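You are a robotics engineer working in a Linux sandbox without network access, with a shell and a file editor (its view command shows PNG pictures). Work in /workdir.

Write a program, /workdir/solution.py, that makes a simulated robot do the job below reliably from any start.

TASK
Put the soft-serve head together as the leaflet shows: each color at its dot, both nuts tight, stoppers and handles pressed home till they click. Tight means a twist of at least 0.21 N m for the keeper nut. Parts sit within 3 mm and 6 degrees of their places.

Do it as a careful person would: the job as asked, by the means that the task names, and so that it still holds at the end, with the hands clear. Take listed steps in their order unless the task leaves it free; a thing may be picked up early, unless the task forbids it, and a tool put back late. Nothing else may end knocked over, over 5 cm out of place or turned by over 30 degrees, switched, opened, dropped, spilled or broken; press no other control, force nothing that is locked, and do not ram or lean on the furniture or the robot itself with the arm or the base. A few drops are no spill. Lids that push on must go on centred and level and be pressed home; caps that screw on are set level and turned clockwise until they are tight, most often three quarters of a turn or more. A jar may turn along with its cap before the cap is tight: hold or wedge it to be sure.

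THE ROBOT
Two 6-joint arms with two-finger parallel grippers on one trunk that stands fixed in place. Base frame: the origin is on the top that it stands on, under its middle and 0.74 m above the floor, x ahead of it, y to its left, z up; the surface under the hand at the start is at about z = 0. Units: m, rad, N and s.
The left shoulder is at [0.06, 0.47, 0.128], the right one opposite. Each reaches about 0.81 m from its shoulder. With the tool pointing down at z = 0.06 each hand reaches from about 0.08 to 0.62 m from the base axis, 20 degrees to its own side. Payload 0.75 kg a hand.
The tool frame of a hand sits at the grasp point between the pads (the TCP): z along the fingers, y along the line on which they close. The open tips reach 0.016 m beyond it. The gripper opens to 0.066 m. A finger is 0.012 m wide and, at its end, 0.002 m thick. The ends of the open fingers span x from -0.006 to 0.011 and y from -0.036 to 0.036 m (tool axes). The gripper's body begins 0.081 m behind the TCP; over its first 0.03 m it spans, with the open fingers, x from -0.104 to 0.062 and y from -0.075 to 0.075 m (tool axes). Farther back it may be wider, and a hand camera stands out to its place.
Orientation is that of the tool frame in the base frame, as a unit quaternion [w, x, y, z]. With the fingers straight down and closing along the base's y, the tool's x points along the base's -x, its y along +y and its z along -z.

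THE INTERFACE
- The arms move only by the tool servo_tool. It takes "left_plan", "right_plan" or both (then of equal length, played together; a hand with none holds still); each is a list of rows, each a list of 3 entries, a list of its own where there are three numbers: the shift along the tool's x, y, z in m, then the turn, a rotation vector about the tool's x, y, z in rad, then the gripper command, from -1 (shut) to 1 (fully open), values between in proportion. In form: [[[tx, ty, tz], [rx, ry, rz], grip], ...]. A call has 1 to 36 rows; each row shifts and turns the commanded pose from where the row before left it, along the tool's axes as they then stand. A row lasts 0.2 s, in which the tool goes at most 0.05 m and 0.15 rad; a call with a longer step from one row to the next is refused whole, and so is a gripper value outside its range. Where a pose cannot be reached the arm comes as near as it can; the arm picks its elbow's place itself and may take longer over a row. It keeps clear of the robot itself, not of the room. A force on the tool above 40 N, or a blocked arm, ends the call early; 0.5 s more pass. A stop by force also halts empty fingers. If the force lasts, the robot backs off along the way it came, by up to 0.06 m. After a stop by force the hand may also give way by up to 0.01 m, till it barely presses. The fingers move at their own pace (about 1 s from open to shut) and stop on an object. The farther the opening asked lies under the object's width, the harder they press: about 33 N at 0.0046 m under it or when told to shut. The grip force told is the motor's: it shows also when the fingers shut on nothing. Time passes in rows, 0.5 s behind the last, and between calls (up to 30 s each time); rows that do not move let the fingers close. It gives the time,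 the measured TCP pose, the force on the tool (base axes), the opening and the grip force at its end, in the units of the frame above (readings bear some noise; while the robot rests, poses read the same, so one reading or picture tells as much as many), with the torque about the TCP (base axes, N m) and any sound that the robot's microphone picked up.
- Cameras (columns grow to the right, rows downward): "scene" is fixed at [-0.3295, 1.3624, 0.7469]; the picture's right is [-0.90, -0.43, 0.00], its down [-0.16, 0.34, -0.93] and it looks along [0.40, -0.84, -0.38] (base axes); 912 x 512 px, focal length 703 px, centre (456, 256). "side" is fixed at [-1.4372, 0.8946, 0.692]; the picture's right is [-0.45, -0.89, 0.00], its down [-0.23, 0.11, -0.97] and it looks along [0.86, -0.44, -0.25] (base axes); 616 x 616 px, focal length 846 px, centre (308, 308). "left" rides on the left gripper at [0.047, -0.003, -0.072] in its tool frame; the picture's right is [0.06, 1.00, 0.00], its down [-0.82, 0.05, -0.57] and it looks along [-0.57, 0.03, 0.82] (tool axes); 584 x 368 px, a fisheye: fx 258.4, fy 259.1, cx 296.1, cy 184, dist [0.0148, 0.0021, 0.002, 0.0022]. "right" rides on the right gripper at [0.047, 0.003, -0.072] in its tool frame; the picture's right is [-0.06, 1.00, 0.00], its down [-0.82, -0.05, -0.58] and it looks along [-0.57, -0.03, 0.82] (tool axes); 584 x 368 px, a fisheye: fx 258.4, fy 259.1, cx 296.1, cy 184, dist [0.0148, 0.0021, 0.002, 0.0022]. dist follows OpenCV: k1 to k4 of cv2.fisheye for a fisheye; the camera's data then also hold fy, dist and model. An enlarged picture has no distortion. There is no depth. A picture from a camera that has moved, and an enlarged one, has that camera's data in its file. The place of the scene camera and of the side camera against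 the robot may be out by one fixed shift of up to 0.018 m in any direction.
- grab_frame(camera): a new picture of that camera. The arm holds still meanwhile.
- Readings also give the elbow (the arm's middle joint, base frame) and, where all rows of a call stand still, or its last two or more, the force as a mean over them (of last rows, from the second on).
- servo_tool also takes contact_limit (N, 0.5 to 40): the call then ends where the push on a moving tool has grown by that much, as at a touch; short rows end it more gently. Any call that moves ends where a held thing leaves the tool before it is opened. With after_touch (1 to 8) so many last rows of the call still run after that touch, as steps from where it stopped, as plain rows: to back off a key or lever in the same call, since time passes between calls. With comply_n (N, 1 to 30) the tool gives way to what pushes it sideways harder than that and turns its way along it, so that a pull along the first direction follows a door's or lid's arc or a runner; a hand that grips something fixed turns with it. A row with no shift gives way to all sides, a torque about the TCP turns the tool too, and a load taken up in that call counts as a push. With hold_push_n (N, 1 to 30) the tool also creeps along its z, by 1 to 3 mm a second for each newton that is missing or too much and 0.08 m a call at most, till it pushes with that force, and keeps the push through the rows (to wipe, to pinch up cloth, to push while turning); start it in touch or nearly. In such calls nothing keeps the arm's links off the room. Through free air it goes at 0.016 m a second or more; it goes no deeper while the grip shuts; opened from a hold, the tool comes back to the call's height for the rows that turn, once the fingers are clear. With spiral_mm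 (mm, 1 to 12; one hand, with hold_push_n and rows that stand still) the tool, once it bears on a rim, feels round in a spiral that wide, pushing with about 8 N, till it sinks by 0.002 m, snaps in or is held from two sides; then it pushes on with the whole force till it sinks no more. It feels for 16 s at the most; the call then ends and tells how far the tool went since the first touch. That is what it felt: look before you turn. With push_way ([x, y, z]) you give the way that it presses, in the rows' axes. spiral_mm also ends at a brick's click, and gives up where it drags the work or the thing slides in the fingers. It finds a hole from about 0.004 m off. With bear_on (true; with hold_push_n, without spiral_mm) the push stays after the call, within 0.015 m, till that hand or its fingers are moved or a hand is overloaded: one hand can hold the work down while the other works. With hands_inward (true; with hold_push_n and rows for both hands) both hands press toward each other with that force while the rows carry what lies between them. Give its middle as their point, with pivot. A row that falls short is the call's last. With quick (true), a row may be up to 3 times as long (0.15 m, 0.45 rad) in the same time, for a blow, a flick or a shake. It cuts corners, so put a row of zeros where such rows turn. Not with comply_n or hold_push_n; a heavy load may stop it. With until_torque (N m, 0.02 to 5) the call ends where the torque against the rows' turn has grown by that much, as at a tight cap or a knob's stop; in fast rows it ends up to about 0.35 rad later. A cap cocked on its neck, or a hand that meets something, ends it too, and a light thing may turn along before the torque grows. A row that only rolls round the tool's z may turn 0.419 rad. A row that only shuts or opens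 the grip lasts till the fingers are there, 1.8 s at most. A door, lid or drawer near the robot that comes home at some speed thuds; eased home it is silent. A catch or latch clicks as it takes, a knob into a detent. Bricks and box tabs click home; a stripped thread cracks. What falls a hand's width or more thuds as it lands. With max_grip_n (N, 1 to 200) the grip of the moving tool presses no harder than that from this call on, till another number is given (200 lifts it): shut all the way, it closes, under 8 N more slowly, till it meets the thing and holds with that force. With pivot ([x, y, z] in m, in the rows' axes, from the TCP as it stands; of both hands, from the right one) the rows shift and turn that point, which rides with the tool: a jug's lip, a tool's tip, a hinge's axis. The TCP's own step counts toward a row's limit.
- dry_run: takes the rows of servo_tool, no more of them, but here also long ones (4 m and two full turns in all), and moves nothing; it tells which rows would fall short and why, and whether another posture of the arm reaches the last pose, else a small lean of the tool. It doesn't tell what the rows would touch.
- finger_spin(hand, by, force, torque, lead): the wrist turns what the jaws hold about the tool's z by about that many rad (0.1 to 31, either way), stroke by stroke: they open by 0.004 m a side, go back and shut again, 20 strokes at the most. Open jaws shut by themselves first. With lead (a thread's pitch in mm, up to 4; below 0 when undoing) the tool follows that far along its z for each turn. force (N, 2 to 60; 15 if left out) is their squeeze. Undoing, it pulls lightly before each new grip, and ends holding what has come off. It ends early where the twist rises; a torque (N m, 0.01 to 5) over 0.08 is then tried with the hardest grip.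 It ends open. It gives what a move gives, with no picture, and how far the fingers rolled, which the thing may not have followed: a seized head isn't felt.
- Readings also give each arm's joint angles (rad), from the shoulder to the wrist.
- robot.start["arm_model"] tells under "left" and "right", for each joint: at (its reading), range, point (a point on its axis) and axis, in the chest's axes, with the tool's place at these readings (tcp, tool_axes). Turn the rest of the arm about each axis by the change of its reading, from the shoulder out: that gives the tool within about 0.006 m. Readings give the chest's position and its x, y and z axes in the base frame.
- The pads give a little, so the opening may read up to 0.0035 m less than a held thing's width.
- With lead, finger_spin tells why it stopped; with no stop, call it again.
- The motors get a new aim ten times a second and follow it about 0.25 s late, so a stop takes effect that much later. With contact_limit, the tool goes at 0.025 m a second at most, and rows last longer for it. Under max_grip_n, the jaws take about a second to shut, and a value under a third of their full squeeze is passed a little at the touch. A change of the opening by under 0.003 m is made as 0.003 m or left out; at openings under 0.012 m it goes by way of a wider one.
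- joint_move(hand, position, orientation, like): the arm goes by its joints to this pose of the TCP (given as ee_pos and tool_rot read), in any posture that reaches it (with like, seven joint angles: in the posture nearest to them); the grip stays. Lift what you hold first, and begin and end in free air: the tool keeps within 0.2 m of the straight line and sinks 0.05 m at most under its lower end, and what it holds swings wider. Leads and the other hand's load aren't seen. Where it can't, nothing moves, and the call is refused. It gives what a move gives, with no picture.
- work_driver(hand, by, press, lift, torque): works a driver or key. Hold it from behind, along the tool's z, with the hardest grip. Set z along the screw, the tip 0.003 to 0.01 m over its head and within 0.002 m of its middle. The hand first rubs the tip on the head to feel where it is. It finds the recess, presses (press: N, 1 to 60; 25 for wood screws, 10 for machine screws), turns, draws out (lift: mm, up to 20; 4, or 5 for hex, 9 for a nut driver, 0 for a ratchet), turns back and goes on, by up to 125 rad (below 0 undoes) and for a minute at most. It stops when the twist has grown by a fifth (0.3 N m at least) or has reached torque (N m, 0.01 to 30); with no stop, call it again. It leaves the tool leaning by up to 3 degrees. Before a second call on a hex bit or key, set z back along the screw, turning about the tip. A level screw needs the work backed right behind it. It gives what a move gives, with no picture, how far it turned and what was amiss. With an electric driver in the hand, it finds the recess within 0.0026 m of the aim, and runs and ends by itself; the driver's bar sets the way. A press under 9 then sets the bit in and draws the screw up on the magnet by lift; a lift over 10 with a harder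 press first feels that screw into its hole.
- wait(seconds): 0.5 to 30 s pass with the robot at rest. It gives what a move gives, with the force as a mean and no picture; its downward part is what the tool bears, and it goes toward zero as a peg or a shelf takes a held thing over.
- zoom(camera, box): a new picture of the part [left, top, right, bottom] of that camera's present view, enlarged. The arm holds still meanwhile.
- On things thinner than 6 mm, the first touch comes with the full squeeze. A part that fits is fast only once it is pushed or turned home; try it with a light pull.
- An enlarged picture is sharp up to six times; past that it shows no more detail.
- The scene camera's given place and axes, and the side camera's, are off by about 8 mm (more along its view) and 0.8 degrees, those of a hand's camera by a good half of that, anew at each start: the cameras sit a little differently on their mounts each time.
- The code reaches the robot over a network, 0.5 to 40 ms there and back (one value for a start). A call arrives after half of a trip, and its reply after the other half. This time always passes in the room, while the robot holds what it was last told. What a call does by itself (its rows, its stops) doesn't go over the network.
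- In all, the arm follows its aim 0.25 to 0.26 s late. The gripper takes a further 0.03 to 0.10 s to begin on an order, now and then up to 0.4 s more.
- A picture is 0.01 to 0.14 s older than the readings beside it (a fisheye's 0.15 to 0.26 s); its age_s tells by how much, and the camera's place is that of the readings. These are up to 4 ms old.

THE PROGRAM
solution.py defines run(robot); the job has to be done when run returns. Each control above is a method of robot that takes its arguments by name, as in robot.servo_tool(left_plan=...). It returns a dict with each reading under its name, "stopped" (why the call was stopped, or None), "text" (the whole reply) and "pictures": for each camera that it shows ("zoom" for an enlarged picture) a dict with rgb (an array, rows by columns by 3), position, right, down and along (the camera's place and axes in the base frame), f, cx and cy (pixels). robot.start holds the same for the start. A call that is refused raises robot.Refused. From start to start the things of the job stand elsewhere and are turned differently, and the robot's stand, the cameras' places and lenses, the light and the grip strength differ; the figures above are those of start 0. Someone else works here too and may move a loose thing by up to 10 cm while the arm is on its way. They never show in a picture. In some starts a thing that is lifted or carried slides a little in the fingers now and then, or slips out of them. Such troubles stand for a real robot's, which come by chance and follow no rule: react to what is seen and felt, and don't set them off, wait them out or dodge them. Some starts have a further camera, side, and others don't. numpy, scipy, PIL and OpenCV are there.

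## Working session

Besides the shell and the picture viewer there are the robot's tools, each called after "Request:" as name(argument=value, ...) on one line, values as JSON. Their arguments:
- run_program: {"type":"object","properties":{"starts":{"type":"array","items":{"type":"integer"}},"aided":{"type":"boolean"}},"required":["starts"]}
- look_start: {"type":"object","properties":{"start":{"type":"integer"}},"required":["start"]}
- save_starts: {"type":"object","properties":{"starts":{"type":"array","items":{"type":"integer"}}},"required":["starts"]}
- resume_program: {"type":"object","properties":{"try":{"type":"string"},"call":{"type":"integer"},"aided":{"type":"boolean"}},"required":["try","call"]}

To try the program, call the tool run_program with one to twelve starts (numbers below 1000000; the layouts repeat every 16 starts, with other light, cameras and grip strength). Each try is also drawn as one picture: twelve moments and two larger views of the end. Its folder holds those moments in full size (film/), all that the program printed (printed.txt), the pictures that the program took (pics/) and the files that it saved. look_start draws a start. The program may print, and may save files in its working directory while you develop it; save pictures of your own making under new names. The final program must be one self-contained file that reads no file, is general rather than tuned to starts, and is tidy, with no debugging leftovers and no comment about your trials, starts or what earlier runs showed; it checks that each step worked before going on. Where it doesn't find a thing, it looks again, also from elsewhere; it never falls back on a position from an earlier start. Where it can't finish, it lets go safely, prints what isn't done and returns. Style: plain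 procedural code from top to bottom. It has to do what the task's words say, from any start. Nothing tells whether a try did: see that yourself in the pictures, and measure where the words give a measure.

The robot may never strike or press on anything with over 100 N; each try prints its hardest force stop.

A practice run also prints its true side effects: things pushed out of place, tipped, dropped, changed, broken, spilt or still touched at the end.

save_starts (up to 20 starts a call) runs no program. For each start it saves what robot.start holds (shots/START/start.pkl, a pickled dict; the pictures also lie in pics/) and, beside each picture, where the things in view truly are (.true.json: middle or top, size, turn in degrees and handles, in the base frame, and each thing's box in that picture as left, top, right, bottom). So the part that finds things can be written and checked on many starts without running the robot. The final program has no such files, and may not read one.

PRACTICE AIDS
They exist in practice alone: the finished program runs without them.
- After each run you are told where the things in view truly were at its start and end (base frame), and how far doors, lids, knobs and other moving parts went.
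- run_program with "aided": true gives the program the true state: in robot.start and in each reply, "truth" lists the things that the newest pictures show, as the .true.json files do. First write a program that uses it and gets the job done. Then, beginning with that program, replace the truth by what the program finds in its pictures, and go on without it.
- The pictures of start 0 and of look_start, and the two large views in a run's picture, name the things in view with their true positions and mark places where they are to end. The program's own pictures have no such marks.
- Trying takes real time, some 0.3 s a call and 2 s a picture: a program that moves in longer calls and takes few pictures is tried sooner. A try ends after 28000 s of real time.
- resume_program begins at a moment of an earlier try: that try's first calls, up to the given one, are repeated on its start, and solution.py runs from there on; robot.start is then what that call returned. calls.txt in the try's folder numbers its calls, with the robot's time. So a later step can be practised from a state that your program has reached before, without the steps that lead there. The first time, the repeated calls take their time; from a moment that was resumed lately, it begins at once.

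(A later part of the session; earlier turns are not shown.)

```bash
cd /workdir; cat src/40_measuring.py
```

```text
# ---------------------------------------------------------------- measuring parts

def blur(image, sigma):
    return cv2.GaussianBlur(image, (0, 0), sigma)


def tint_map(view, tint, scale):
    """How much each pixel looks like a tint; scale is the picture's pixels per millimetre."""
    rgb = view.smooth / (255 * arms[view.hand].grey)
    hue, saturation, value = cv2.split(cv2.cvtColor(rgb, cv2.COLOR_RGB2HSV))
    plain = np.clip(2.5 - saturation / 0.12, 0, 1)
    if tint in COLOURS:
        low, high, least, most = COLOURS[tint]
        hue = (hue + 90) % 360 - 90
        return (np.clip(np.minimum(hue - low, high - hue) / 5 + 0.5, 0, 1) * (value > 0.06)
                * np.clip(np.minimum(saturation - least, most - saturation) / 0.1 + 0.5, 0, 1))
    if tint == 'white':
        return np.clip(1.5 * np.log(rgb.min(2) + 0.1), -1.3, 0) + 1
    if tint in ('black', 'hole'):
        return np.maximum(-np.log(value + 0.02) - 0.6, 0)
    disc = cv2.getStructuringElement(cv2.MORPH_ELLIPSE, (2 * int(1.3 * scale + 1) + 1,) * 2)
    wire = np.minimum(3 * cv2.morphologyEx(np.log(rgb.min(2) + 0.1), cv2.MORPH_TOPHAT, disc), 1) * plain
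    if tint == 'wire':
        return blur(wire, 0.3 * scale) - 0.6 * blur(wire, 2 * scale)
    return np.minimum(4 * blur(wire, 1.5 * scale), 1)


def round_outline(kind, eye):
    """The edges of a round part that show from an eye in its frame: points, tangents, outward normals and bands."""
    z, r = profile_of(kind)
    tints = [corner[2] for corner in PROFILES[kind]]
    along = unit(np.stack([np.diff(r), np.diff(z)], 1))
    far, bearing = np.hypot(eye[0], eye[1]), np.arctan2(eye[1], eye[0])
    pieces = []

    def add(angle, radius, height, tangent, outward, band):
        out = np.stack([np.cos(bearing + angle), np.sin(bearing + angle), 0 * angle], 1)
        radius, lobe = np.reshape(radius, (-1, 1)), 8 * (bearing + angle[:, None])
        wave = 0.037 * (kind == 'nut') * (radius > 0.013)
        tangents = np.cross(Z, out) - 8 * wave * np.sin(lobe) * out if tangent is None else tangent[0] * out + tangent[1] * Z
        pieces.append(np.hstack([radius * (1 + wave * np.cos(lobe)) * out + np.reshape(height, (-1, 1)) * Z, tangents,
                                 outward[0] * out + outward[1] * Z, np.full((len(angle), 1), band)]))

    for k in range(1, len(z) - 1):
        angle = np.linspace(0, 2 * np.pi, int(r[k] * 4000), endpoint=False)
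        below, above = (along[j, 1] * (far * np.cos(angle) - r[k]) - along[j, 0] * (eye[2] - z[k]) > 0 for j in (k - 1, k))
        marked = tints[k] != tints[k - 1] or along[k] @ along[k - 1] < 0.5
        upper = TINT_RANK.index(tints[k]) >= TINT_RANK.index(tints[k - 1])
        add(angle[below & (~above | (marked and not upper))], r[k], z[k], None, along[k - 1], k - 1)
        add(angle[above & (~below | (marked and upper))], r[k], z[k], None, -along[k], k)
        cosine = (r[k] + along[k, 0] * (eye[2] - z[k]) / max(along[k, 1], 1e-6)) / far
        if abs(cosine) < 1 and along[k, 1] > 0.3:
            count = int((z[k + 1] - z[k]) / 0.0022)
            share, side = grid((np.arange(count) + 0.5) / max(count, 1), [-1, 1])
            add(side * np.arccos(cosine), r[k] + share * (r[k + 1] - r[k]), z[k] + share * (z[k + 1] - z[k]), along[k],
                along[k, ::-1] * [1, -1], k)
    edges = np.vstack(pieces)
    path = edges[:, :3] + np.geomspace(0.001, 0.07, 14)[:, None, None] * unit(eye - edges[:, :3])
    hidden = np.hypot(path[..., 0], path[..., 1]) < np.interp(path[..., 2], z, r, 0, 0) - 0.0002
    edges = edges[~hidden.any(0)]
    return edges[:, :3], edges[:, 3:6], edges[:, 6:9], edges[:, 9].astype(int)


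def eye_in(view, pose):
    return spot(inv(pose), view.camera[:3, 3])


def helix():
    """The middle line of a spring's wire."""
    turns = np.linspace(0, 5, 120)
    height = np.interp(turns, [0, 1, 4, 5], [0.0012, 0.00345, 0.02555, 0.0278])
    return np.stack([0.0098 * np.cos(2 * np.pi * turns), 0.0098 * np.sin(2 * np.pi * turns), height], 1)


def edge_directions(image):
    """The direction of edges, doubled so that it doesn't matter which side is the brighter."""
    down, across = np.gradient(image)
    return np.dstack([down ** 2 - across ** 2, 2 * down * across]) / (down ** 2 + across ** 2 + 0.04 ** 2)[..., None]


def edge_map(view, scale, gain):
    """The directions of a picture's edges, spread over about half a millimetre."""
    return blur(edge_directions(gain * scale * blur(np.log(view.smooth.mean(2) + 20), 0.2 * scale)).astype(np.float32), 0.35 * scale)


def running_along(edges, pixels, normals):
    """How well the edges at rows of pixels run across these normals."""
    seen, (across, down) = sample(edges, pixels, 0.0), normals.T
    return (seen[..., 0] * (down ** 2 - across ** 2) + seen[..., 1] * 2 * down * across).mean(1)


def outline_likeness(views, part, near, around=()):
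    """A function that tells how well the tints on either side of a part's outline suit a pose, for many shifts of it."""
    names = [part.colour if corner[2] == 'own' else corner[2] for corner in PROFILES[part.kind]]
    scales = [pixels_per_mm(view, near) for view in views]
    tints = [{name: blur(tint_map(view, name, scale), 0.6 * scale) for name in set(names) - {'metal', ''}}
             for view, scale in zip(views, scales)]
    edges = [edge_map(view, scale, 0.5) for view, scale in zip(views, scales)]

    def likeness(pose, shifts):
        total = np.zeros(len(shifts))
        for view, scale, maps, edge in zip(views, scales, tints, edges):
            points, tangents, outward, bands = round_outline(part.kind, eye_in(view, pose))
            normals = edge_pixels(view, pose, points, tangents, outward)[1]
            pixels = project(view, place(pose, points) + shifts[:, None])
            used = np.isin(np.take(names, bands), list(maps)) & in_sight(view.camera[:3, 3], place(pose, points), around)
            for name in set(np.take(names, bands[used])):
                mine = used & (np.take(names, bands) == name)
                inside, outside = (sample(maps[name], pixels[:, mine] + way * scale * normals[mine]) for way in (-1.3, 1.3))
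                suits = np.nan_to_num(np.clip(inside - outside, -0.2, 0.6) + 0.15 * np.minimum(inside, 1))
                total += suits.sum(1) * (3 if name == 'hole' else 1) / max(used.sum(), 20)
            if part.kind == 'nut' and used.sum() > 20:
                total += running_along(edge, pixels[:, used], normals[used])
        return total / len(views)
    return likeness


def wire_likeness(views, near):
    """The same for a spring, from the bright line and the edges along its wire."""
    scales, line = [pixels_per_mm(view, near) for view in views], helix()
    wires = [tint_map(view, 'wire', scale) for view, scale in zip(views, scales)]
    edges = [edge_map(view, scale, 0.25) for view, scale in zip(views, scales)]

    def likeness(pose, shifts):
        total = 0
        for view, wire, edge in zip(views, wires, edges):
            normals = edge_pixels(view, pose, line, np.gradient(line, axis=0), line)[1]
            pixels = project(view, place(pose, line) + shifts[:, None])
            total += sample(wire, pixels, 0.0).mean(1) + running_along(edge, pixels, normals)
        return total / len(views)
    return likeness


def climb(likeness, kind, pose, reach, swing, rounds=4, tries=10):
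    """Tries random shifts and turns about the part's middle, ever smaller; gives the best likeness and its pose."""
    half = frame(at=length(kind) / 2 * Z)
    best = (-np.inf, pose)
    for size in 0.6 ** np.arange(rounds):
        for rotvec in np.vstack([np.zeros(3), size * rng.normal(size=(tries, 3)) * swing]):
            turned = best[1] @ half @ frame(turn(rotvec)) @ inv(half)
            shifts = np.vstack([np.zeros(3), size * reach * rng.normal(size=(60, 3))])
            scores = likeness(turned, shifts)
            if scores.max() > best[0]:
                best = (scores.max(), shifted(turned, shifts[scores.argmax()]))
    return best


def resting_poses(kind):
    """The ways a round part can rest on a level top, each with its middle over the origin."""
    z, r = profile_of(kind)
    half = length(kind) / 2
    poses = [frame()] + [frame(about(X, np.pi), 2 * half * Z)] * (kind in ('nut', 'stopper', 'handle'))
    tilts = {'nut': (0.5, np.pi / 2), 'handle': (1.52,), 'spring': (0.3, np.pi / 2)}.get(kind, (np.pi / 2,))
    for tilt, yaw in zip(*grid(tilts, np.arange(0, 2 * np.pi, np.pi / 10))):
        rot = about(Z, yaw) @ about(Y, tilt)
        poses.append(frame(rot, -half * rot[:, 2] * [1, 1, 0] - np.min(z * np.cos(tilt) - r * np.sin(tilt)) * Z))
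    return poses


def best_first(found):
    return sorted(found, key=lambda item: -item[0])


def rough_poses(likeness, kind, near):
    """Resting poses near a place on the table or a board, each with its likeness; the first stands upright."""
    found = []
    for pose in resting_poses(kind):
        pose = shifted(pose, [near[0], near[1], 0.003])
        for reach, count, heights in ((0.0175, 8 if found else 18, (-0.003, 0.005)), (0.003, 5, (-0.002, 0, 0.002))):
            shifts = np.stack(grid(*[np.linspace(-reach, reach, count)] * 2, heights), 1)
            scores = likeness(pose, shifts)
            pose = shifted(pose, shifts[scores.argmax()])
        found.append((scores.max(), pose))
    return found


def fit_round(views, kind, pose, spread, reaches, around=()):
    """Fits a round part's outline, turning it about its middle; spread is in m and rad, the reaches in mm."""
    half = length(kind) / 2 * Z

    def outline(view, centred):
        points, tangents, outward, _ = round_outline(kind, eye_in(view, centred) + half)
        seen = in_sight(view.camera[:3, 3], place(centred, points - half), around)
        return points[seen] - half, tangents[seen], outward[seen]

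    scale = np.mean([pixels_per_mm(view, spot(pose, half)) for view in views])
    reaches = [max(1.5, round(2 * reach * scale) / 2) for reach in reaches]
    spins, free = ((0, 0.26, 0.52), 0.3) if kind == 'nut' else ((0,), 1e-4)
    centred, share = max((fit_outline(views, outline, pose @ upright(*half, spin), [spread[0]] * 3 + [spread[1]] * 2 + [free], reaches)
                          for spin in spins), key=lambda fit: fit[1])
    return centred @ frame(at=-half), share


def fit_spring(likeness, poses):
    """Fits the wire to rough poses of a spring, in which its turn about its own axis is unknown."""
    shifts = np.stack(grid(*[np.linspace(-0.0036, 0.0036, 7)] * 2, (-0.0015, 0, 0.0015)), 1)
    found = []
    for pose in poses:
        for spin in np.arange(0, 2 * np.pi, np.pi / 4):
            scores = likeness(pose @ frame(about(Z, spin)), shifts)
            found.append((scores.max(), shifted(pose @ frame(about(Z, spin)), shifts[scores.argmax()])))
    found = [climb(likeness, 'spring', pose, 0.001, [0.07, 0.07, 0.3]) for _, pose in best_first(found)[:8]]
    found += [climb(likeness, 'spring', best_first(found)[0][1] @ frame(about(Z, 2 * np.pi * part), 0.0074 * part * Z), 0.001, [0.07, 0.07, 0.3])
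              for part in (-1, -0.5, -0.25, 0.25, 0.5, 1)]
    return climb(likeness, 'spring', best_first(found)[0][1], 0.0005, [0.03, 0.03, 0.2])


def measure_round(views, part, near):
    """The likeness and pose of a round part that rests near a place."""
    likeness = outline_likeness(views, part, near)
    standing, *others = rough_poses(likeness, part.kind, near)
    poses = [pose for _, pose in [standing] + best_first(others)]
    if part.kind == 'spring':
        return fit_spring(wire_likeness(views, near), poses[:24])
    around = [solid for solid in fixed_solids() if gap(solid, near) < 0.08]
    found = []
    for pose, swing in zip(poses, [0] + [0.15] * (8 if part.kind == 'nut' else 3)):
        pose = climb(likeness, part.kind, pose, 0.002, [swing, swing, 0], rounds=5)[1]
        pose, share = fit_round(views, part.kind, pose, (0.004, 0.15), (2, 1.5, 1, 0.6, 0.5), around)
        found.append((likeness(pose, np.zeros((1, 3)))[0] + 0.4 * share + 0.03 * (pose[2, 2] > 0.997), pose))
    return best_first(found)[0]


def bar_outline(view, pose):
    """The top face of the bar, with its five holes."""
    pieces = [circle_outline([0, y, 0.008], 0.0072, 20) for y in BORES] + [circle_outline([0, y, 0.008], 0.0049, 14) for y in STUDS]
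    for side in (1, -1):
        pieces += [line_outline([0.015 * side, -0.112, 0.008], [0.015 * side, 0.112, 0.008], side * X, 36),
                   line_outline([-0.011, 0.112 * side, 0.008], [0.011, 0.112 * side, 0.008], side * Y, 6)]
    return np.concatenate(pieces, 1)


def fit_bar(views, pose, spread, reaches):
    scale = np.mean([pixels_per_mm(view, pose[:3, 3]) for view in views])
    return fit_outline(views, bar_outline, pose, spread, [max(1.5, round(2 * reach * scale) / 2) for reach in reaches])


def bar_likeness(view, near):
    """How well the edges in a picture run along the bar's outline, for many shifts of a pose."""
    scale = pixels_per_mm(view, near)
    edges = edge_directions(scale * blur(np.log(view.smooth.mean(2) + 20), 0.5 * scale)).astype(np.float32)

    def likeness(pose, shifts):
        points, tangents, outward = bar_outline(view, pose)
        return running_along(edges, project(view, place(pose, points) + shifts[:, None]), edge_pixels(view, pose, points, tangents, outward)[1])
    return likeness


def valve_likeness(view, part, near):
    """The likeness of a valve's outline and of the two red rings, which show even in front of the white head."""
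    outline, scale = outline_likeness([view], part, near), pixels_per_mm(view, near)
    redness = (view.smooth[..., 0] - view.smooth[..., 1]) / (view.smooth.sum(2) + 30)
    lines = blur(np.clip(40 * (redness - blur(redness, scale)), 0, 1) * (view.smooth[..., 2] > 60), 0.3 * scale)

    def likeness(pose, shifts):
        eye = eye_in(view, pose)
        angle, height = grid(np.arctan2(eye[1], eye[0]) + np.linspace(-1, 1, 11), VALVE_RINGS)
        rings = place(pose, np.stack([0.014 * np.cos(angle), 0.014 * np.sin(angle), height], 1))
        return outline(pose, shifts) + 0.3 * sample(lines, project(view, rings + shifts[:, None]), 0.0).mean(1)
    return likeness


def likeness_for(views, part, near, around=()):
    if part.kind == 'bar':
        return bar_likeness(views[-1], near)
    return wire_likeness(views, near) if part.kind == 'spring' else outline_likeness(views, part, near, around)


def screens(part, near):
    """What may hide a part that is near a place."""
    return [solid for solid in fixed_solids() + loose_solids(part) if gap(solid, near) < 0.08]


def measure_seated(views, part, seat):
    """The likeness and pose of a part that sits on its seat, or is stuck on its way there."""
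    near = spot(seat, length(part.kind) / 2 * Z)
    likeness = likeness_for(views, part, near, screens(part, near))
    shifts = np.stack(grid(*[np.linspace(-0.002, 0.002, 5)] * 2, np.linspace(-0.003, 0.003, 7)), 1)
    spins = {'spring': np.arange(8) * np.pi / 4, 'nut': (0, 0.26, 0.52)}.get(part.kind, (0,))
    found = []
    for height, spin in product(np.arange(0, MOUTH[part.kind] - SEAT[part.kind] + 0.003, 0.006), spins):
        pose = seat @ upright(0, 0, height, spin)
        scores = likeness(pose, shifts)
        found.append((scores.max() - 2 * height, shifted(pose, shifts[scores.argmax()])))
    return best_first(found)[0]


def slipped_poses(likeness, kind, pose, hand_axes):
    """Poses to which a part may have slid and swung between the pads, the likeliest first."""
    steps, hold = np.arange(-11, 12) * 0.0015, GRASP_HEIGHT[kind] * Z
    shifts = np.stack(grid(steps, [0], steps), 1) @ hand_axes.T
    found = []
    for angle in np.arange(-10, 11) * (0.035 if kind in ('valve', 'bar') else 0.06):
        rot = about(hand_axes[:, 1], angle) @ pose[:3, :3]
        swung = frame(rot, spot(pose, hold) - rot @ hold)
        scores = likeness(swung, shifts) - 2 * norm(shifts, axis=1) - 0.1 * abs(angle)
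        found.append((scores.max(), shifted(swung, shifts[scores.argmax()])))
    return [pose for _, pose in best_first(found)]


def measure_held(view, part, pose):
    """The likeness and pose of a part in the fingers, which keeps its last known pose unless another suits better."""
    near, still = spot(pose, length(part.kind) / 2 * Z), np.zeros((1, 3))
    likeness = valve_likeness(view, part, near) if part.kind == 'valve' else likeness_for([view], part, near)

    def fit_from(start, spread, reaches):
        if part.kind == 'spring':
            return climb(likeness, 'spring', start, 0.0005, [0.02, 0.02, 0.15], rounds=3)
        if part.kind == 'bar':
            fitted, share = fit_bar([view], start, [0.001, 0.002, 0.002, 0.04, 0.03, 0.02], (2, 1.2, 0.8, 0.5, 0.4))
        else:
            fitted, share = fit_round([view], part.kind, start, spread, reaches + (0.8, 0.5, 0.3, 0.2, 0.2))
        return likeness(fitted, still)[0] + 0.4 * share, fitted

    score, fitted = fit_from(pose, (0.001, 0.03), ())
    unmoved = (score + 0.11, pose) if part.kind == 'spring' else (score + 0.03, fitted)
    starts = slipped_poses(likeness, part.kind, pose, true_pose(view.hand, view.q)[:3, :3])[:3]
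    return best_first([unmoved] + [fit_from(start, (0.004, 0.1), (1.2, 1)) for start in starts])[0]
```

```bash
cd /workdir; cat src/45_finding.py src/50_looking.py src/60_planning.py
```

```text
# ---------------------------------------------------------------- finding things on the table

def open_pixels(view, solids):
    """Ones where a picture shows neither the fingers nor any of these solids."""
    clouds = [place(true_pose(view.hand, view.q), finger) for finger in finger_points(view.width - 0.006)]
    mask = np.ones(view.rgb.shape[:2], np.float32)
    for cloud in clouds + [skin(solid) for solid in solids + arm_solids(view.hand, view.q)[:1]]:
        cloud = cloud[(cloud - view.camera[:3, 3]) @ view.camera[:3, 2] > 0.02]
        if len(cloud) > 2:
            cv2.fillConvexPoly(mask, cv2.convexHull(project(view, cloud).astype(np.int32)), 0)
    return cv2.erode(mask, np.ones((3, 3)))


def flatten(view, image, height):
    """A picture laid out on the table's cells at a height."""
    corner = np.array([TABLE_X[0, 0], TABLE_Y[0, 0], height]) - view.camera[:3, 3]
    lens = np.array([[view.f, 0, view.centre[0]], [0, view.f, view.centre[1]], [0, 0, 1]])
    to_pixels = lens @ view.camera[:3, :3].T @ np.stack([CELL * Y, CELL * X, corner], 1)
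    return cv2.warpPerspective(image, to_pixels, TABLE_X.shape[::-1], flags=cv2.INTER_LINEAR | cv2.WARP_INVERSE_MAP)


def table_map(views, tint, height, solids):
    """A tint, or the edges, for each cell of the table at a height: the mean of the pictures, and how well it was seen."""
    total, weights = 0, 0.03
    for view in views:
        coarse = np.dstack(np.meshgrid(*[np.linspace(0, len(view.rgb), 30)] * 2))
        steepness = cv2.resize(np.maximum(-rays(view, coarse)[..., 2], 0).astype(np.float32) ** 4, view.rgb.shape[1::-1])
        weight = flatten(view, steepness * open_pixels(view, solids), height)[..., None]
        if tint == 'edges':
            layers = edge_directions(np.log(flatten(view, view.smooth, height).mean(2) + 20))
        else:
            layers = flatten(view, tint_map(view, tint, 0.8), height)[..., None]
        total, weights = total + weight * layers, weights + weight
    return total / weights, weights


def match(layers, template, size, widest_yaw, allowed=True):
    """The score and level pose at which template(u, v, yaw) suits a table map best."""
    a, b = np.meshgrid(*[np.arange(-int(size / CELL), int(size / CELL) + 1) * CELL] * 2, indexing='ij')

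    def best_at(yaw):
        kernels = np.atleast_3d(template(a * np.cos(yaw) + b * np.sin(yaw), b * np.cos(yaw) - a * np.sin(yaw), yaw))
        score = sum(cv2.filter2D(layers[..., k], -1, kernels[..., k].astype(np.float32), borderType=cv2.BORDER_CONSTANT)
                    for k in range(layers.shape[2])) * allowed
        at = np.unravel_index(score.argmax(), score.shape)
        return score[at], yaw, upright(TABLE_X[at], TABLE_Y[at], 0, yaw)

    rough = best_first(map(best_at, np.arange(-widest_yaw, widest_yaw, 0.06)))[0][1]
    return best_first(map(best_at, rough + np.arange(-2, 3) * 0.015))[0][::2]


def contrast(inside, around):
    return inside / inside.sum() - (around & ~inside) / (around & ~inside).sum()


def find_fixtures(views):
    """Finds the leaflet, by its lower edge, and the two boards."""
    solids = head_solids() + robot_solids()
    white, weights = table_map(views, 'white', 0.0, solids)
    white = np.clip(white - np.median(white[weights > 0.3]), -0.1, 1) * (weights > 0.06)
    score, pose = match(white, lambda u, v, yaw: contrast((np.abs(u - 0.01) < 0.01) & (np.abs(v) < 0.21), (np.abs(u) < 0.02) & (np.abs(v) < 0.245)),
                        0.25, 0.5, TABLE_X > world.head[0, 3] + 0.08)
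    if score > 0.08:
        world.fixtures['leaflet'] = leaflet_solids(pose)
    world.dbg = [(score, pose)]
    green = table_map(views, 'green', BOARD_TOP, solids)[0]
    for hand, (half, _) in BOARDS.items():
        score, pose = match(green, lambda u, v, yaw: contrast((np.abs(u) < 0.085) & (np.abs(v) < half), (np.abs(u) < 0.1) & (np.abs(v) < half + 0.015)),
                            0.155, 0.8, SIDE[hand] * (TABLE_Y - world.head[1, 3]) > 0)
        if score > 0.4:
            world.fixtures[hand] = board_solids(hand, pose)
        world.dbg.append((score, pose))


def bar_template(u, v, yaw):
    """Edge directions along the bar's sides and round its holes."""
    sides = np.exp(-((np.abs(u) - 0.015) / CELL) ** 2) * (np.abs(v) < 0.11) - np.exp(-((np.abs(v) - 0.112) / CELL) ** 2) * (np.abs(u) < 0.012)
    holes = sum(np.exp(-((np.hypot(u, v - y) - r) / CELL) ** 2 + 2j * np.arctan2(v - y, u))
                for y, r in zip(BORES + STUDS, (0.0072,) * 3 + (0.0049,) * 2))
    doubled = (sides / np.abs(sides).sum() + 2 * holes / np.abs(holes).sum()) * np.exp(2j * yaw) / 3
    return np.dstack([doubled.real, doubled.imag])


def bar_candidates(views):
    """Poses of the bar on its rest, on a board and on the table, the likeliest first."""
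    solids = head_solids() + robot_solids() + world.fixtures.get('leaflet', [])
    found = []
    for height in (BAR_REST, 0.0):
        score, pose = match(table_map(views, 'edges', height + 0.008, solids)[0], bar_template, 0.12, np.pi / 2)
        found.append((score, shifted(pose, height * Z)))
    world.dbg += [f[0] for f in found]
    return [pose for _, pose in best_first(found)]


def candidates(views, part, count):
    """Places on the table that look like a round part, the likeliest first."""
    solids = head_solids() + robot_solids() + world.fixtures.get('leaflet', []) + loose_solids(part)
    size = {'valve': 0.008, 'handle': 0.01, 'spring': 0.007}.get(part.kind, 0.006)
    heights = {'valve': (0.068, 0.014), 'handle': (0.018, 0.06)}.get(part.kind, (0.016,))
    found = []
    for height in heights:
        heat = table_map(views, part.colour, height, solids)[0][..., 0]
        if part.kind == 'nut':
            heat = cv2.morphologyEx(np.minimum(heat, 1), cv2.MORPH_OPEN, np.ones((7, 7)))
        heat = blur(heat, 0.8 * size / CELL)
        ring = [np.roll(heat, np.round(4 * size / CELL * np.array([np.cos(a), np.sin(a)])).astype(int), (0, 1)) for a in np.arange(12) * np.pi / 6]
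        heat = (heat - np.sort(ring, 0)[-5:].mean(0)) * np.where((TABLE_X < 0.6) & (np.abs(TABLE_Y) < 0.59), 1, 0.3)
        for _ in range(count):
            at = np.unravel_index(heat.argmax(), heat.shape)
            found.append((heat[at] * (1 if height == heights[0] else 0.6), np.array([TABLE_X[at], TABLE_Y[at], height])))
            heat[np.hypot(TABLE_X - TABLE_X[at], TABLE_Y - TABLE_Y[at]) < 3.5 * size] = 0
    world.dbg += [round(float(f[0]), 2) for f in best_first(found)]
    return [near for score, near in best_first(found)[:count] if score > 0.03]


# ---------------------------------------------------------------- looking for parts

def nearer_hand(point):
    return 'left' if point[1] > 0 else 'right'


def go_and_look(hand, points, distance, liking, but=None):
    """Takes a hand's camera to where it sees points unhidden; liking(ways from them to the camera) rates the places."""
    target = points.mean(0)
    scale, aside, lean, roll = grid((1, 1.3, 1.7), np.arange(-np.pi, np.pi, np.pi / 8), (0.05, 0.25, 0.45, 0.65, 0.85), (0, -0.9, 0.9, -1.8, 1.8))
    poses = viewing_poses(target, scale * distance, heading_to(hand, target) + aside, lean, roll)
    q, eyes = joints_for(hand, poses), spot(poses, camera_mount(hand)[:3, 3])
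    cost = 0.1 * np.abs(q - arms[hand].q).max(1) + 0.08 * np.abs(q[:, 3]) + 0.6 * scale - liking(unit(eyes - target))
    usable = np.flatnonzero((joint_room(q) > 0.08) & (q[:, 4] > 0.5))
    usable = usable[np.argsort(cost[usable])]
    screens = [solid for solid in fixed_solids() + loose_solids(but) if gap(solid, target) < 0.25]
    usable = usable[clearance(hand, q[usable] + arms[hand].errors[:6], carried_shape(hand), obstacles(hand)) > 0.025][:150]
    hidden = 1 - in_sight(eyes[usable, None], points[None], screens).mean(1)
    for k in usable[np.argsort(cost[usable] + 3 * hidden)][:8]:
        if find_route(hand, q[k]) is not None:
            return travel(hand, q[k], rest=2)
    raise Setback('no place to look from')


def close_ups(hand, points, but=None):
    """Two enlarged pictures of some points, from well apart."""
    views, target = [], points.mean(0)

    def liking(ways):
        apart = [np.minimum(np.arccos(ways @ unit(view.camera[:3, 3] - target)), 0.85) for view in views]
        return 2 * sum(apart) - np.abs(np.arccos(ways[:, 2]) - 0.55)

    for _ in range(2):
        go_and_look(hand, points, 0.2 + np.ptp(points, axis=0).max() / 2, liking, but)
        views.append(snap_at(hand, points, 0.025))
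    return views


def survey(hand, places):
    """Wide pictures of places on the table, from as nearly above as may be."""
    views = []
    for x, y in places:
        go_and_look(hand, np.array([[x, y, 0.01]]), 0.38, lambda ways: -1.5 * np.arccos(ways[:, 2]))
        views.append(snap(hand))
    return views


def survey_table():
    places = ((0.2, 0.02), (0.14, 0.24), (0.28, 0.42), (0.46, 0.42), (0.36, 0.24), (0.48, 0.17), (0.44, 0.0))
    return [view for hand in sorted(SIDE, key=lambda hand: arms[hand].parked) for view in survey(hand, np.array(places) * [1, SIDE[hand]])]


def around(near, kind):
    """Points that mark out the room which a part may take up near a place."""
    reach = {'valve': 0.012, 'handle': 0.025}.get(kind, 0.013)
    points = near + reach * np.array([X, -X, Y, -Y])
    return np.vstack([points, near + [0, 0, {'valve': 0.06, 'handle': 0.02}.get(kind, 0.0)]]) if near[2] < 0.2 else points


def settled(kind, pose):
    """A pose, lifted or lowered onto the table or a board if it is within the measuring error of one."""
    z, r = (np.zeros(1), np.zeros(1)) if kind == 'bar' else profile_of(kind)
    lowest = pose[2, 3] + np.min(z * pose[2, 2] - r * np.hypot(*pose[:2, 2]))
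    levels = np.array([0, BAR_REST] if kind == 'bar' else [0, BOARD_TOP]) - lowest
    lift = levels[np.abs(levels).argmin()]
    return shifted(pose, lift * Z) if abs(lift) < 0.0035 else pose


def examine(part, near):
    """Looks closely at a place (for the bar, a pose) and keeps the part's pose if it is there."""
    if part.kind == 'bar':
        views = close_ups(nearer_hand(near[:3, 3]), place(near, [[0, y, 0.01] for y in STUDS + BORES]), part)
        pose, score = fit_bar(views, near, [0.005] * 3 + [0.05] * 3, (4, 3, 2, 1.2, 0.8, 0.8))
    else:
        views = close_ups(nearer_hand(near), around(near, part.kind), part)
        score, pose = measure_round(views, part, near)
    centre = spot(pose, length(part.kind) / 2 * Z)
    twins = [other for other in world.parts if other is not part and other.pose is not None and other.kind == part.kind]
    taken = any(norm(middle(twin) - centre) < 0.013 for twin in twins) or any(gap(solid, centre) < -0.005 for solid in fixed_solids())
    log('examine', part.kind, part.colour, f'{score:.2f}', to_vector(pose), taken)
    if score < LEAST_LIKENESS[part.kind] or taken:
        return False
    part.pose, part.placed, part.fast = settled(part.kind, pose), False, False
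    return True


def search(part, views):
    """Examines the places where wide pictures seem to show a part, till it is found."""
    part.pose, world.dbg = None, []
    places = bar_candidates(views) if part.kind == 'bar' else candidates(views, part, 6)
    log('candidates', part.kind, world.dbg[:6])
    for near in places:
        key = (part.kind, part.colour, near[:3, 3] if part.kind == 'bar' else near)
        if not any(key[:2] == seen[:2] and norm(key[2] - seen[2]) < 0.012 for seen in world.empty):
            try:
                if examine(part, near):
                    return True
            except Setback as setback:
                log('   ', setback)
            world.empty.append(key)
    return False


def read_dots():
    """The colour of the dot under each bore."""
    dots = place(world.head, [[-0.029, y, 0.0887] for y in BORES])
    scores = np.zeros((3, 3))
    for hand in sorted(SIDE, key=lambda hand: arms[hand].parked):
        go_and_look(hand, dots, 0.24, lambda ways: 2 * np.minimum(-ways @ world.head[:3, 0], 0.6))
        view = snap_at(hand, dots, 0.02)
        scale = pixels_per_mm(view, dots[1])
        scores += [sample(blur(tint_map(view, colour, scale), scale), project(view, dots)[None], 0.0)[0] for colour in FLAVOURS]
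        order = max(permutations(range(3)), key=lambda order: scores[order, range(3)].sum())
        log('dots', scores.round(2).tolist())
        if np.sort(scores[order, range(3)])[1] > 0.5:
            return [FLAVOURS[k] for k in order]
    raise Setback('the dots cannot be read')


# ---------------------------------------------------------------- choosing grasps

def grasps_of(kind):
    """Ways to hold a part: the tool's pose in the part's frame, the width, the gap that the open fingers leave, and a cost.

    The angle between the fingers and the part's axis is positive where the camera is on the side of its foot.
    The bar may also be held aslant, which keeps the hand off a head close by.
    """
    found, height = [], GRASP_HEIGHT[kind]
    width = 0.03 if kind == 'bar' else 2 * np.interp(height, *profile_of(kind)) + 0.001 * (kind == 'nut')
    for angle, (tip, spare, cost), slant in product(np.radians(GRASP_ANGLES[kind]), GRASP_DEPTHS, (0, 0.26, -0.26) if kind == 'bar' else (0,)):
        pose = frame(about(Y, slant), height * Z) @ hand_pose(0 * Z, np.pi / 2 * (kind == 'bar'), angle)
        found.append((pose @ frame(at=(-0.003 * (kind != 'nut'), 0, tip - 0.016)), width + 0.004 * abs(slant), spare, cost + 4 * abs(slant)))
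    if kind in ('spring', 'stopper', 'nut'):
        for angle, (tip, spare, cost) in product((-np.pi / 2, np.pi / 2), GRASP_DEPTHS[2:]):
            found.append((frame(about(X, angle), length(kind) / 2 * Z) @ frame(at=(-0.003, 0, tip - 0.016)), length(kind), spare, 1.3 + cost))
    return [SimpleNamespace(pose=pose, width=width, spare=spare, cost=cost) for pose, width, spare, cost in found]


def fitting_cost(kind, pose):
    """How badly a tool pose, in a part's frame, suits fitting that part."""
    angle = np.degrees(np.arctan2(-pose[2, 0], -pose[2, 2]))
    return np.inf if abs(pose[2, 1]) > 0.5 else np.interp(angle, *zip(*FITTING_ANGLES[kind]), np.inf, np.inf)


def spins_for(kind, pose, grasp):
    """Turns about a part's own axis at which a grasp is worth trying."""
    if kind == 'bar':
        return np.array([0, np.pi])
    if abs(pose[2, 2]) > 0.6:
        return np.arange(0, 2 * np.pi, np.pi / 18)
    down, fingers = -pose[2, :3], grasp.pose[:3, 2]
    straight_down = np.arctan2(down[1], down[0]) - np.arctan2(fingers[1], fingers[0])
    return straight_down + (np.linspace(-0.64, 0.64, 9) * (1 if abs(grasp.pose[2, 1]) < 0.5 else 1.4))


def postures(hand, kind, poses, grasp, solids, rise, spare):
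    """For each of a part's poses, the cost and tool pose of the best way to have it in a grasp, coming from above."""
    spins = [spins_for(kind, pose, grasp) for pose in poses]
    owner = np.repeat(np.arange(len(poses)), [len(spin) for spin in spins])
    tools = np.array(poses)[owner] @ frame(about(Z, np.concatenate(spins))) @ grasp.pose
    lean = np.arccos(np.clip(-tools[:, 2, 2], -1, 1))
    q = joints_for(hand, tools)
    room = np.minimum(joint_room(q), joint_room(joints_for(hand, shifted(tools, rise * Z))))
    cost = np.full(len(tools), np.inf)
    good = np.flatnonzero((lean < 1.15) & (room > 0))
    if len(good):
        shape, boards = hand_balls(grasp.width + 2 * spare), [widened(solid, 0.005) for side in SIDE for solid in world.fixtures.get(side, [])]
        clear, off_boards = (clearance(hand, q[good] + arms[hand].errors[:6], *pair) for pair in ((shape, solids), (shape[:60], boards)))
        cost[good] = (0.5 * lean[good] ** 2 + 2 * np.maximum(0.3 - room[good], 0) + 0.15 * np.abs(q[good, 3]) + 0.03 * np.abs(q[good, 5])
                      + 0.7 * np.maximum(0.8 - q[good, 4], 0) + 2 * np.abs(tools[good, 2, 1]) ** 2
                      + np.where(clear > 0.001, 200 * np.maximum(0.005 - clear, 0), np.inf) + 500 * np.maximum(0.001 - off_boards, 0))
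    best = [np.flatnonzero(owner == k)[cost[owner == k].argmin()] for k in range(len(poses))]
    return cost[best], tools[best]


def resting_places(part):
    """Poses in which a part may be laid down for a new grasp, and their costs; the bar goes back to where it lay."""
    if part.kind == 'bar':
        return [part.origin], np.zeros(1)
    spots = np.stack(grid(np.arange(0.1, 0.52, 0.02), np.arange(-0.5, 0.51, 0.02), [0.01]), 1)
    free = np.min([gap(solid, spots) for solid in obstacles('left', part)], 0)
    free[np.hypot(spots[:, 0] - 0.06, np.abs(spots[:, 1]) - 0.47) < 0.2] = 0
    lying = [pose for pose in resting_poses(part.kind) if abs(pose[2, 2]) < 0.1][::2]
    standing = [frame()] * (part.kind in ('nut', 'spring', 'valve'))
    poses, costs = [], []
    while free.max() > 0.035 and len(poses) < 200:
        at, room = spots[free.argmax()], free.max()
        here = [shifted(pose, at * [1, 1, 0]) for pose in standing + lying * bool(room > length(part.kind) / 2 + 0.02)]
        poses, costs = poses + here, costs + [20 * max(0.06 - room, 0)] * len(here)
        free[norm(spots - at, axis=1) < 0.08] = 0
    return poses, np.array(costs)


def either_way(part, pose):
    """A spring is the same either way up."""
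    return [pose] + [pose @ frame(about(X, np.pi), length('spring') * Z)] * (part.kind == 'spring')


def cheapest(options, cost, count):
    """For each hand, so many options that are possible at all."""
    possible = sorted((option for option in options if np.isfinite(cost(option))), key=cost)
    return [option for hand in SIDE for option in [option for option in possible if option.hand == hand][:count]]


def plan_move(part, goal):
    """The cheapest next move that brings a part to its goal: straight there, or to a resting place for a new grasp."""
    solids = {hand: obstacles(hand, part) for hand in SIDE}
    starts, options = either_way(part, part.pose), []
    for hand, grasp in product(SIDE, grasps_of(part.kind)):
        costs, tools = postures(hand, part.kind, starts, grasp, solids[hand], lift_for(part), grasp.spare)
        costs += [2 * sum(hand == tried and norm((pose - tool) * [1, 1, 1, 12]) < 0.35 for tried, pose in part.failed) for tool in tools]
        end = fitting_cost(part.kind, grasp.pose) if hand in goal.hands else np.inf
        if np.isfinite(end):
            end += postures(hand, part.kind, [goal.pose], grasp, solids[hand], goal.rise, 0.003)[0][0]
        pick = costs.min() + grasp.cost
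        options.append(SimpleNamespace(hand=hand, grasp=grasp, start=starts[costs.argmin()], tool=tools[costs.argmin()],
                                       pick=pick, end=end, cost=pick + end, rest=None))
    best = min(options, key=lambda option: option.cost)
    places, place_costs = resting_places(part) if best.cost > 2.0 and part.kind != 'bar' and not part.placed else ([], [])
    if len(places):
        def there(option):
            return postures(option.hand, part.kind, places, option.grasp, solids[option.hand], 0.03, option.grasp.spare)[0]

        onward = 9 + rng.random(len(places))
        for option in cheapest(options, lambda option: option.end + option.grasp.cost, 12):
            onward = np.minimum(onward, there(option) + option.grasp.cost + option.end)
        for option in cheapest(options, lambda option: option.pick, 30):
            costs = option.pick + (there(option) if option.pick + onward.min() + 0.3 < best.cost else np.inf) + place_costs + onward + 0.3
            if costs.min() < best.cost:
                best = SimpleNamespace(**{**vars(option), 'cost': costs.min(), 'rest': places[costs.argmin()]})
    if not np.isfinite(best.cost):
        raise Setback('no grasp can be found')
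    return best


def lift_for(part):
    """How far the hand has to be able to rise with a part; one that is stuck halfway has to come out of or off the head."""
    on_head = norm(part.pose[:2, 3] - world.head[:2, 3]) < 0.12 and part.pose[2, 3] > 0.04
    return 0.02 if part.placed else max(LIFT, on_head * (MOUTH[part.kind] + 0.006 - part.pose[2, 3]))


def goal_at(kind, x, y):
    """Where a part is to go, given in the head's frame, how far above that it has to arrive, and which hands may fit it."""
    pose = world.head @ frame(at=(x, y, SEAT[kind]))
    hands = [hand for hand in SIDE if kind != 'nut' or nut_reach(hand, pose) > 0]
    return SimpleNamespace(pose=pose, rise=MOUTH[kind] - SEAT[kind] + 0.009, hands=hands or [nearer_hand(pose[:3, 3])])


def nut_reach(hand, seat):
    """The room that an arm's joints have left while it stands straight over a nut."""
    return joint_room(joints_for(hand, hand_pose(seat[:3, 3] + TURNING_HEIGHT * Z, heading_to(hand, seat[:3, 3]), 0)))
```

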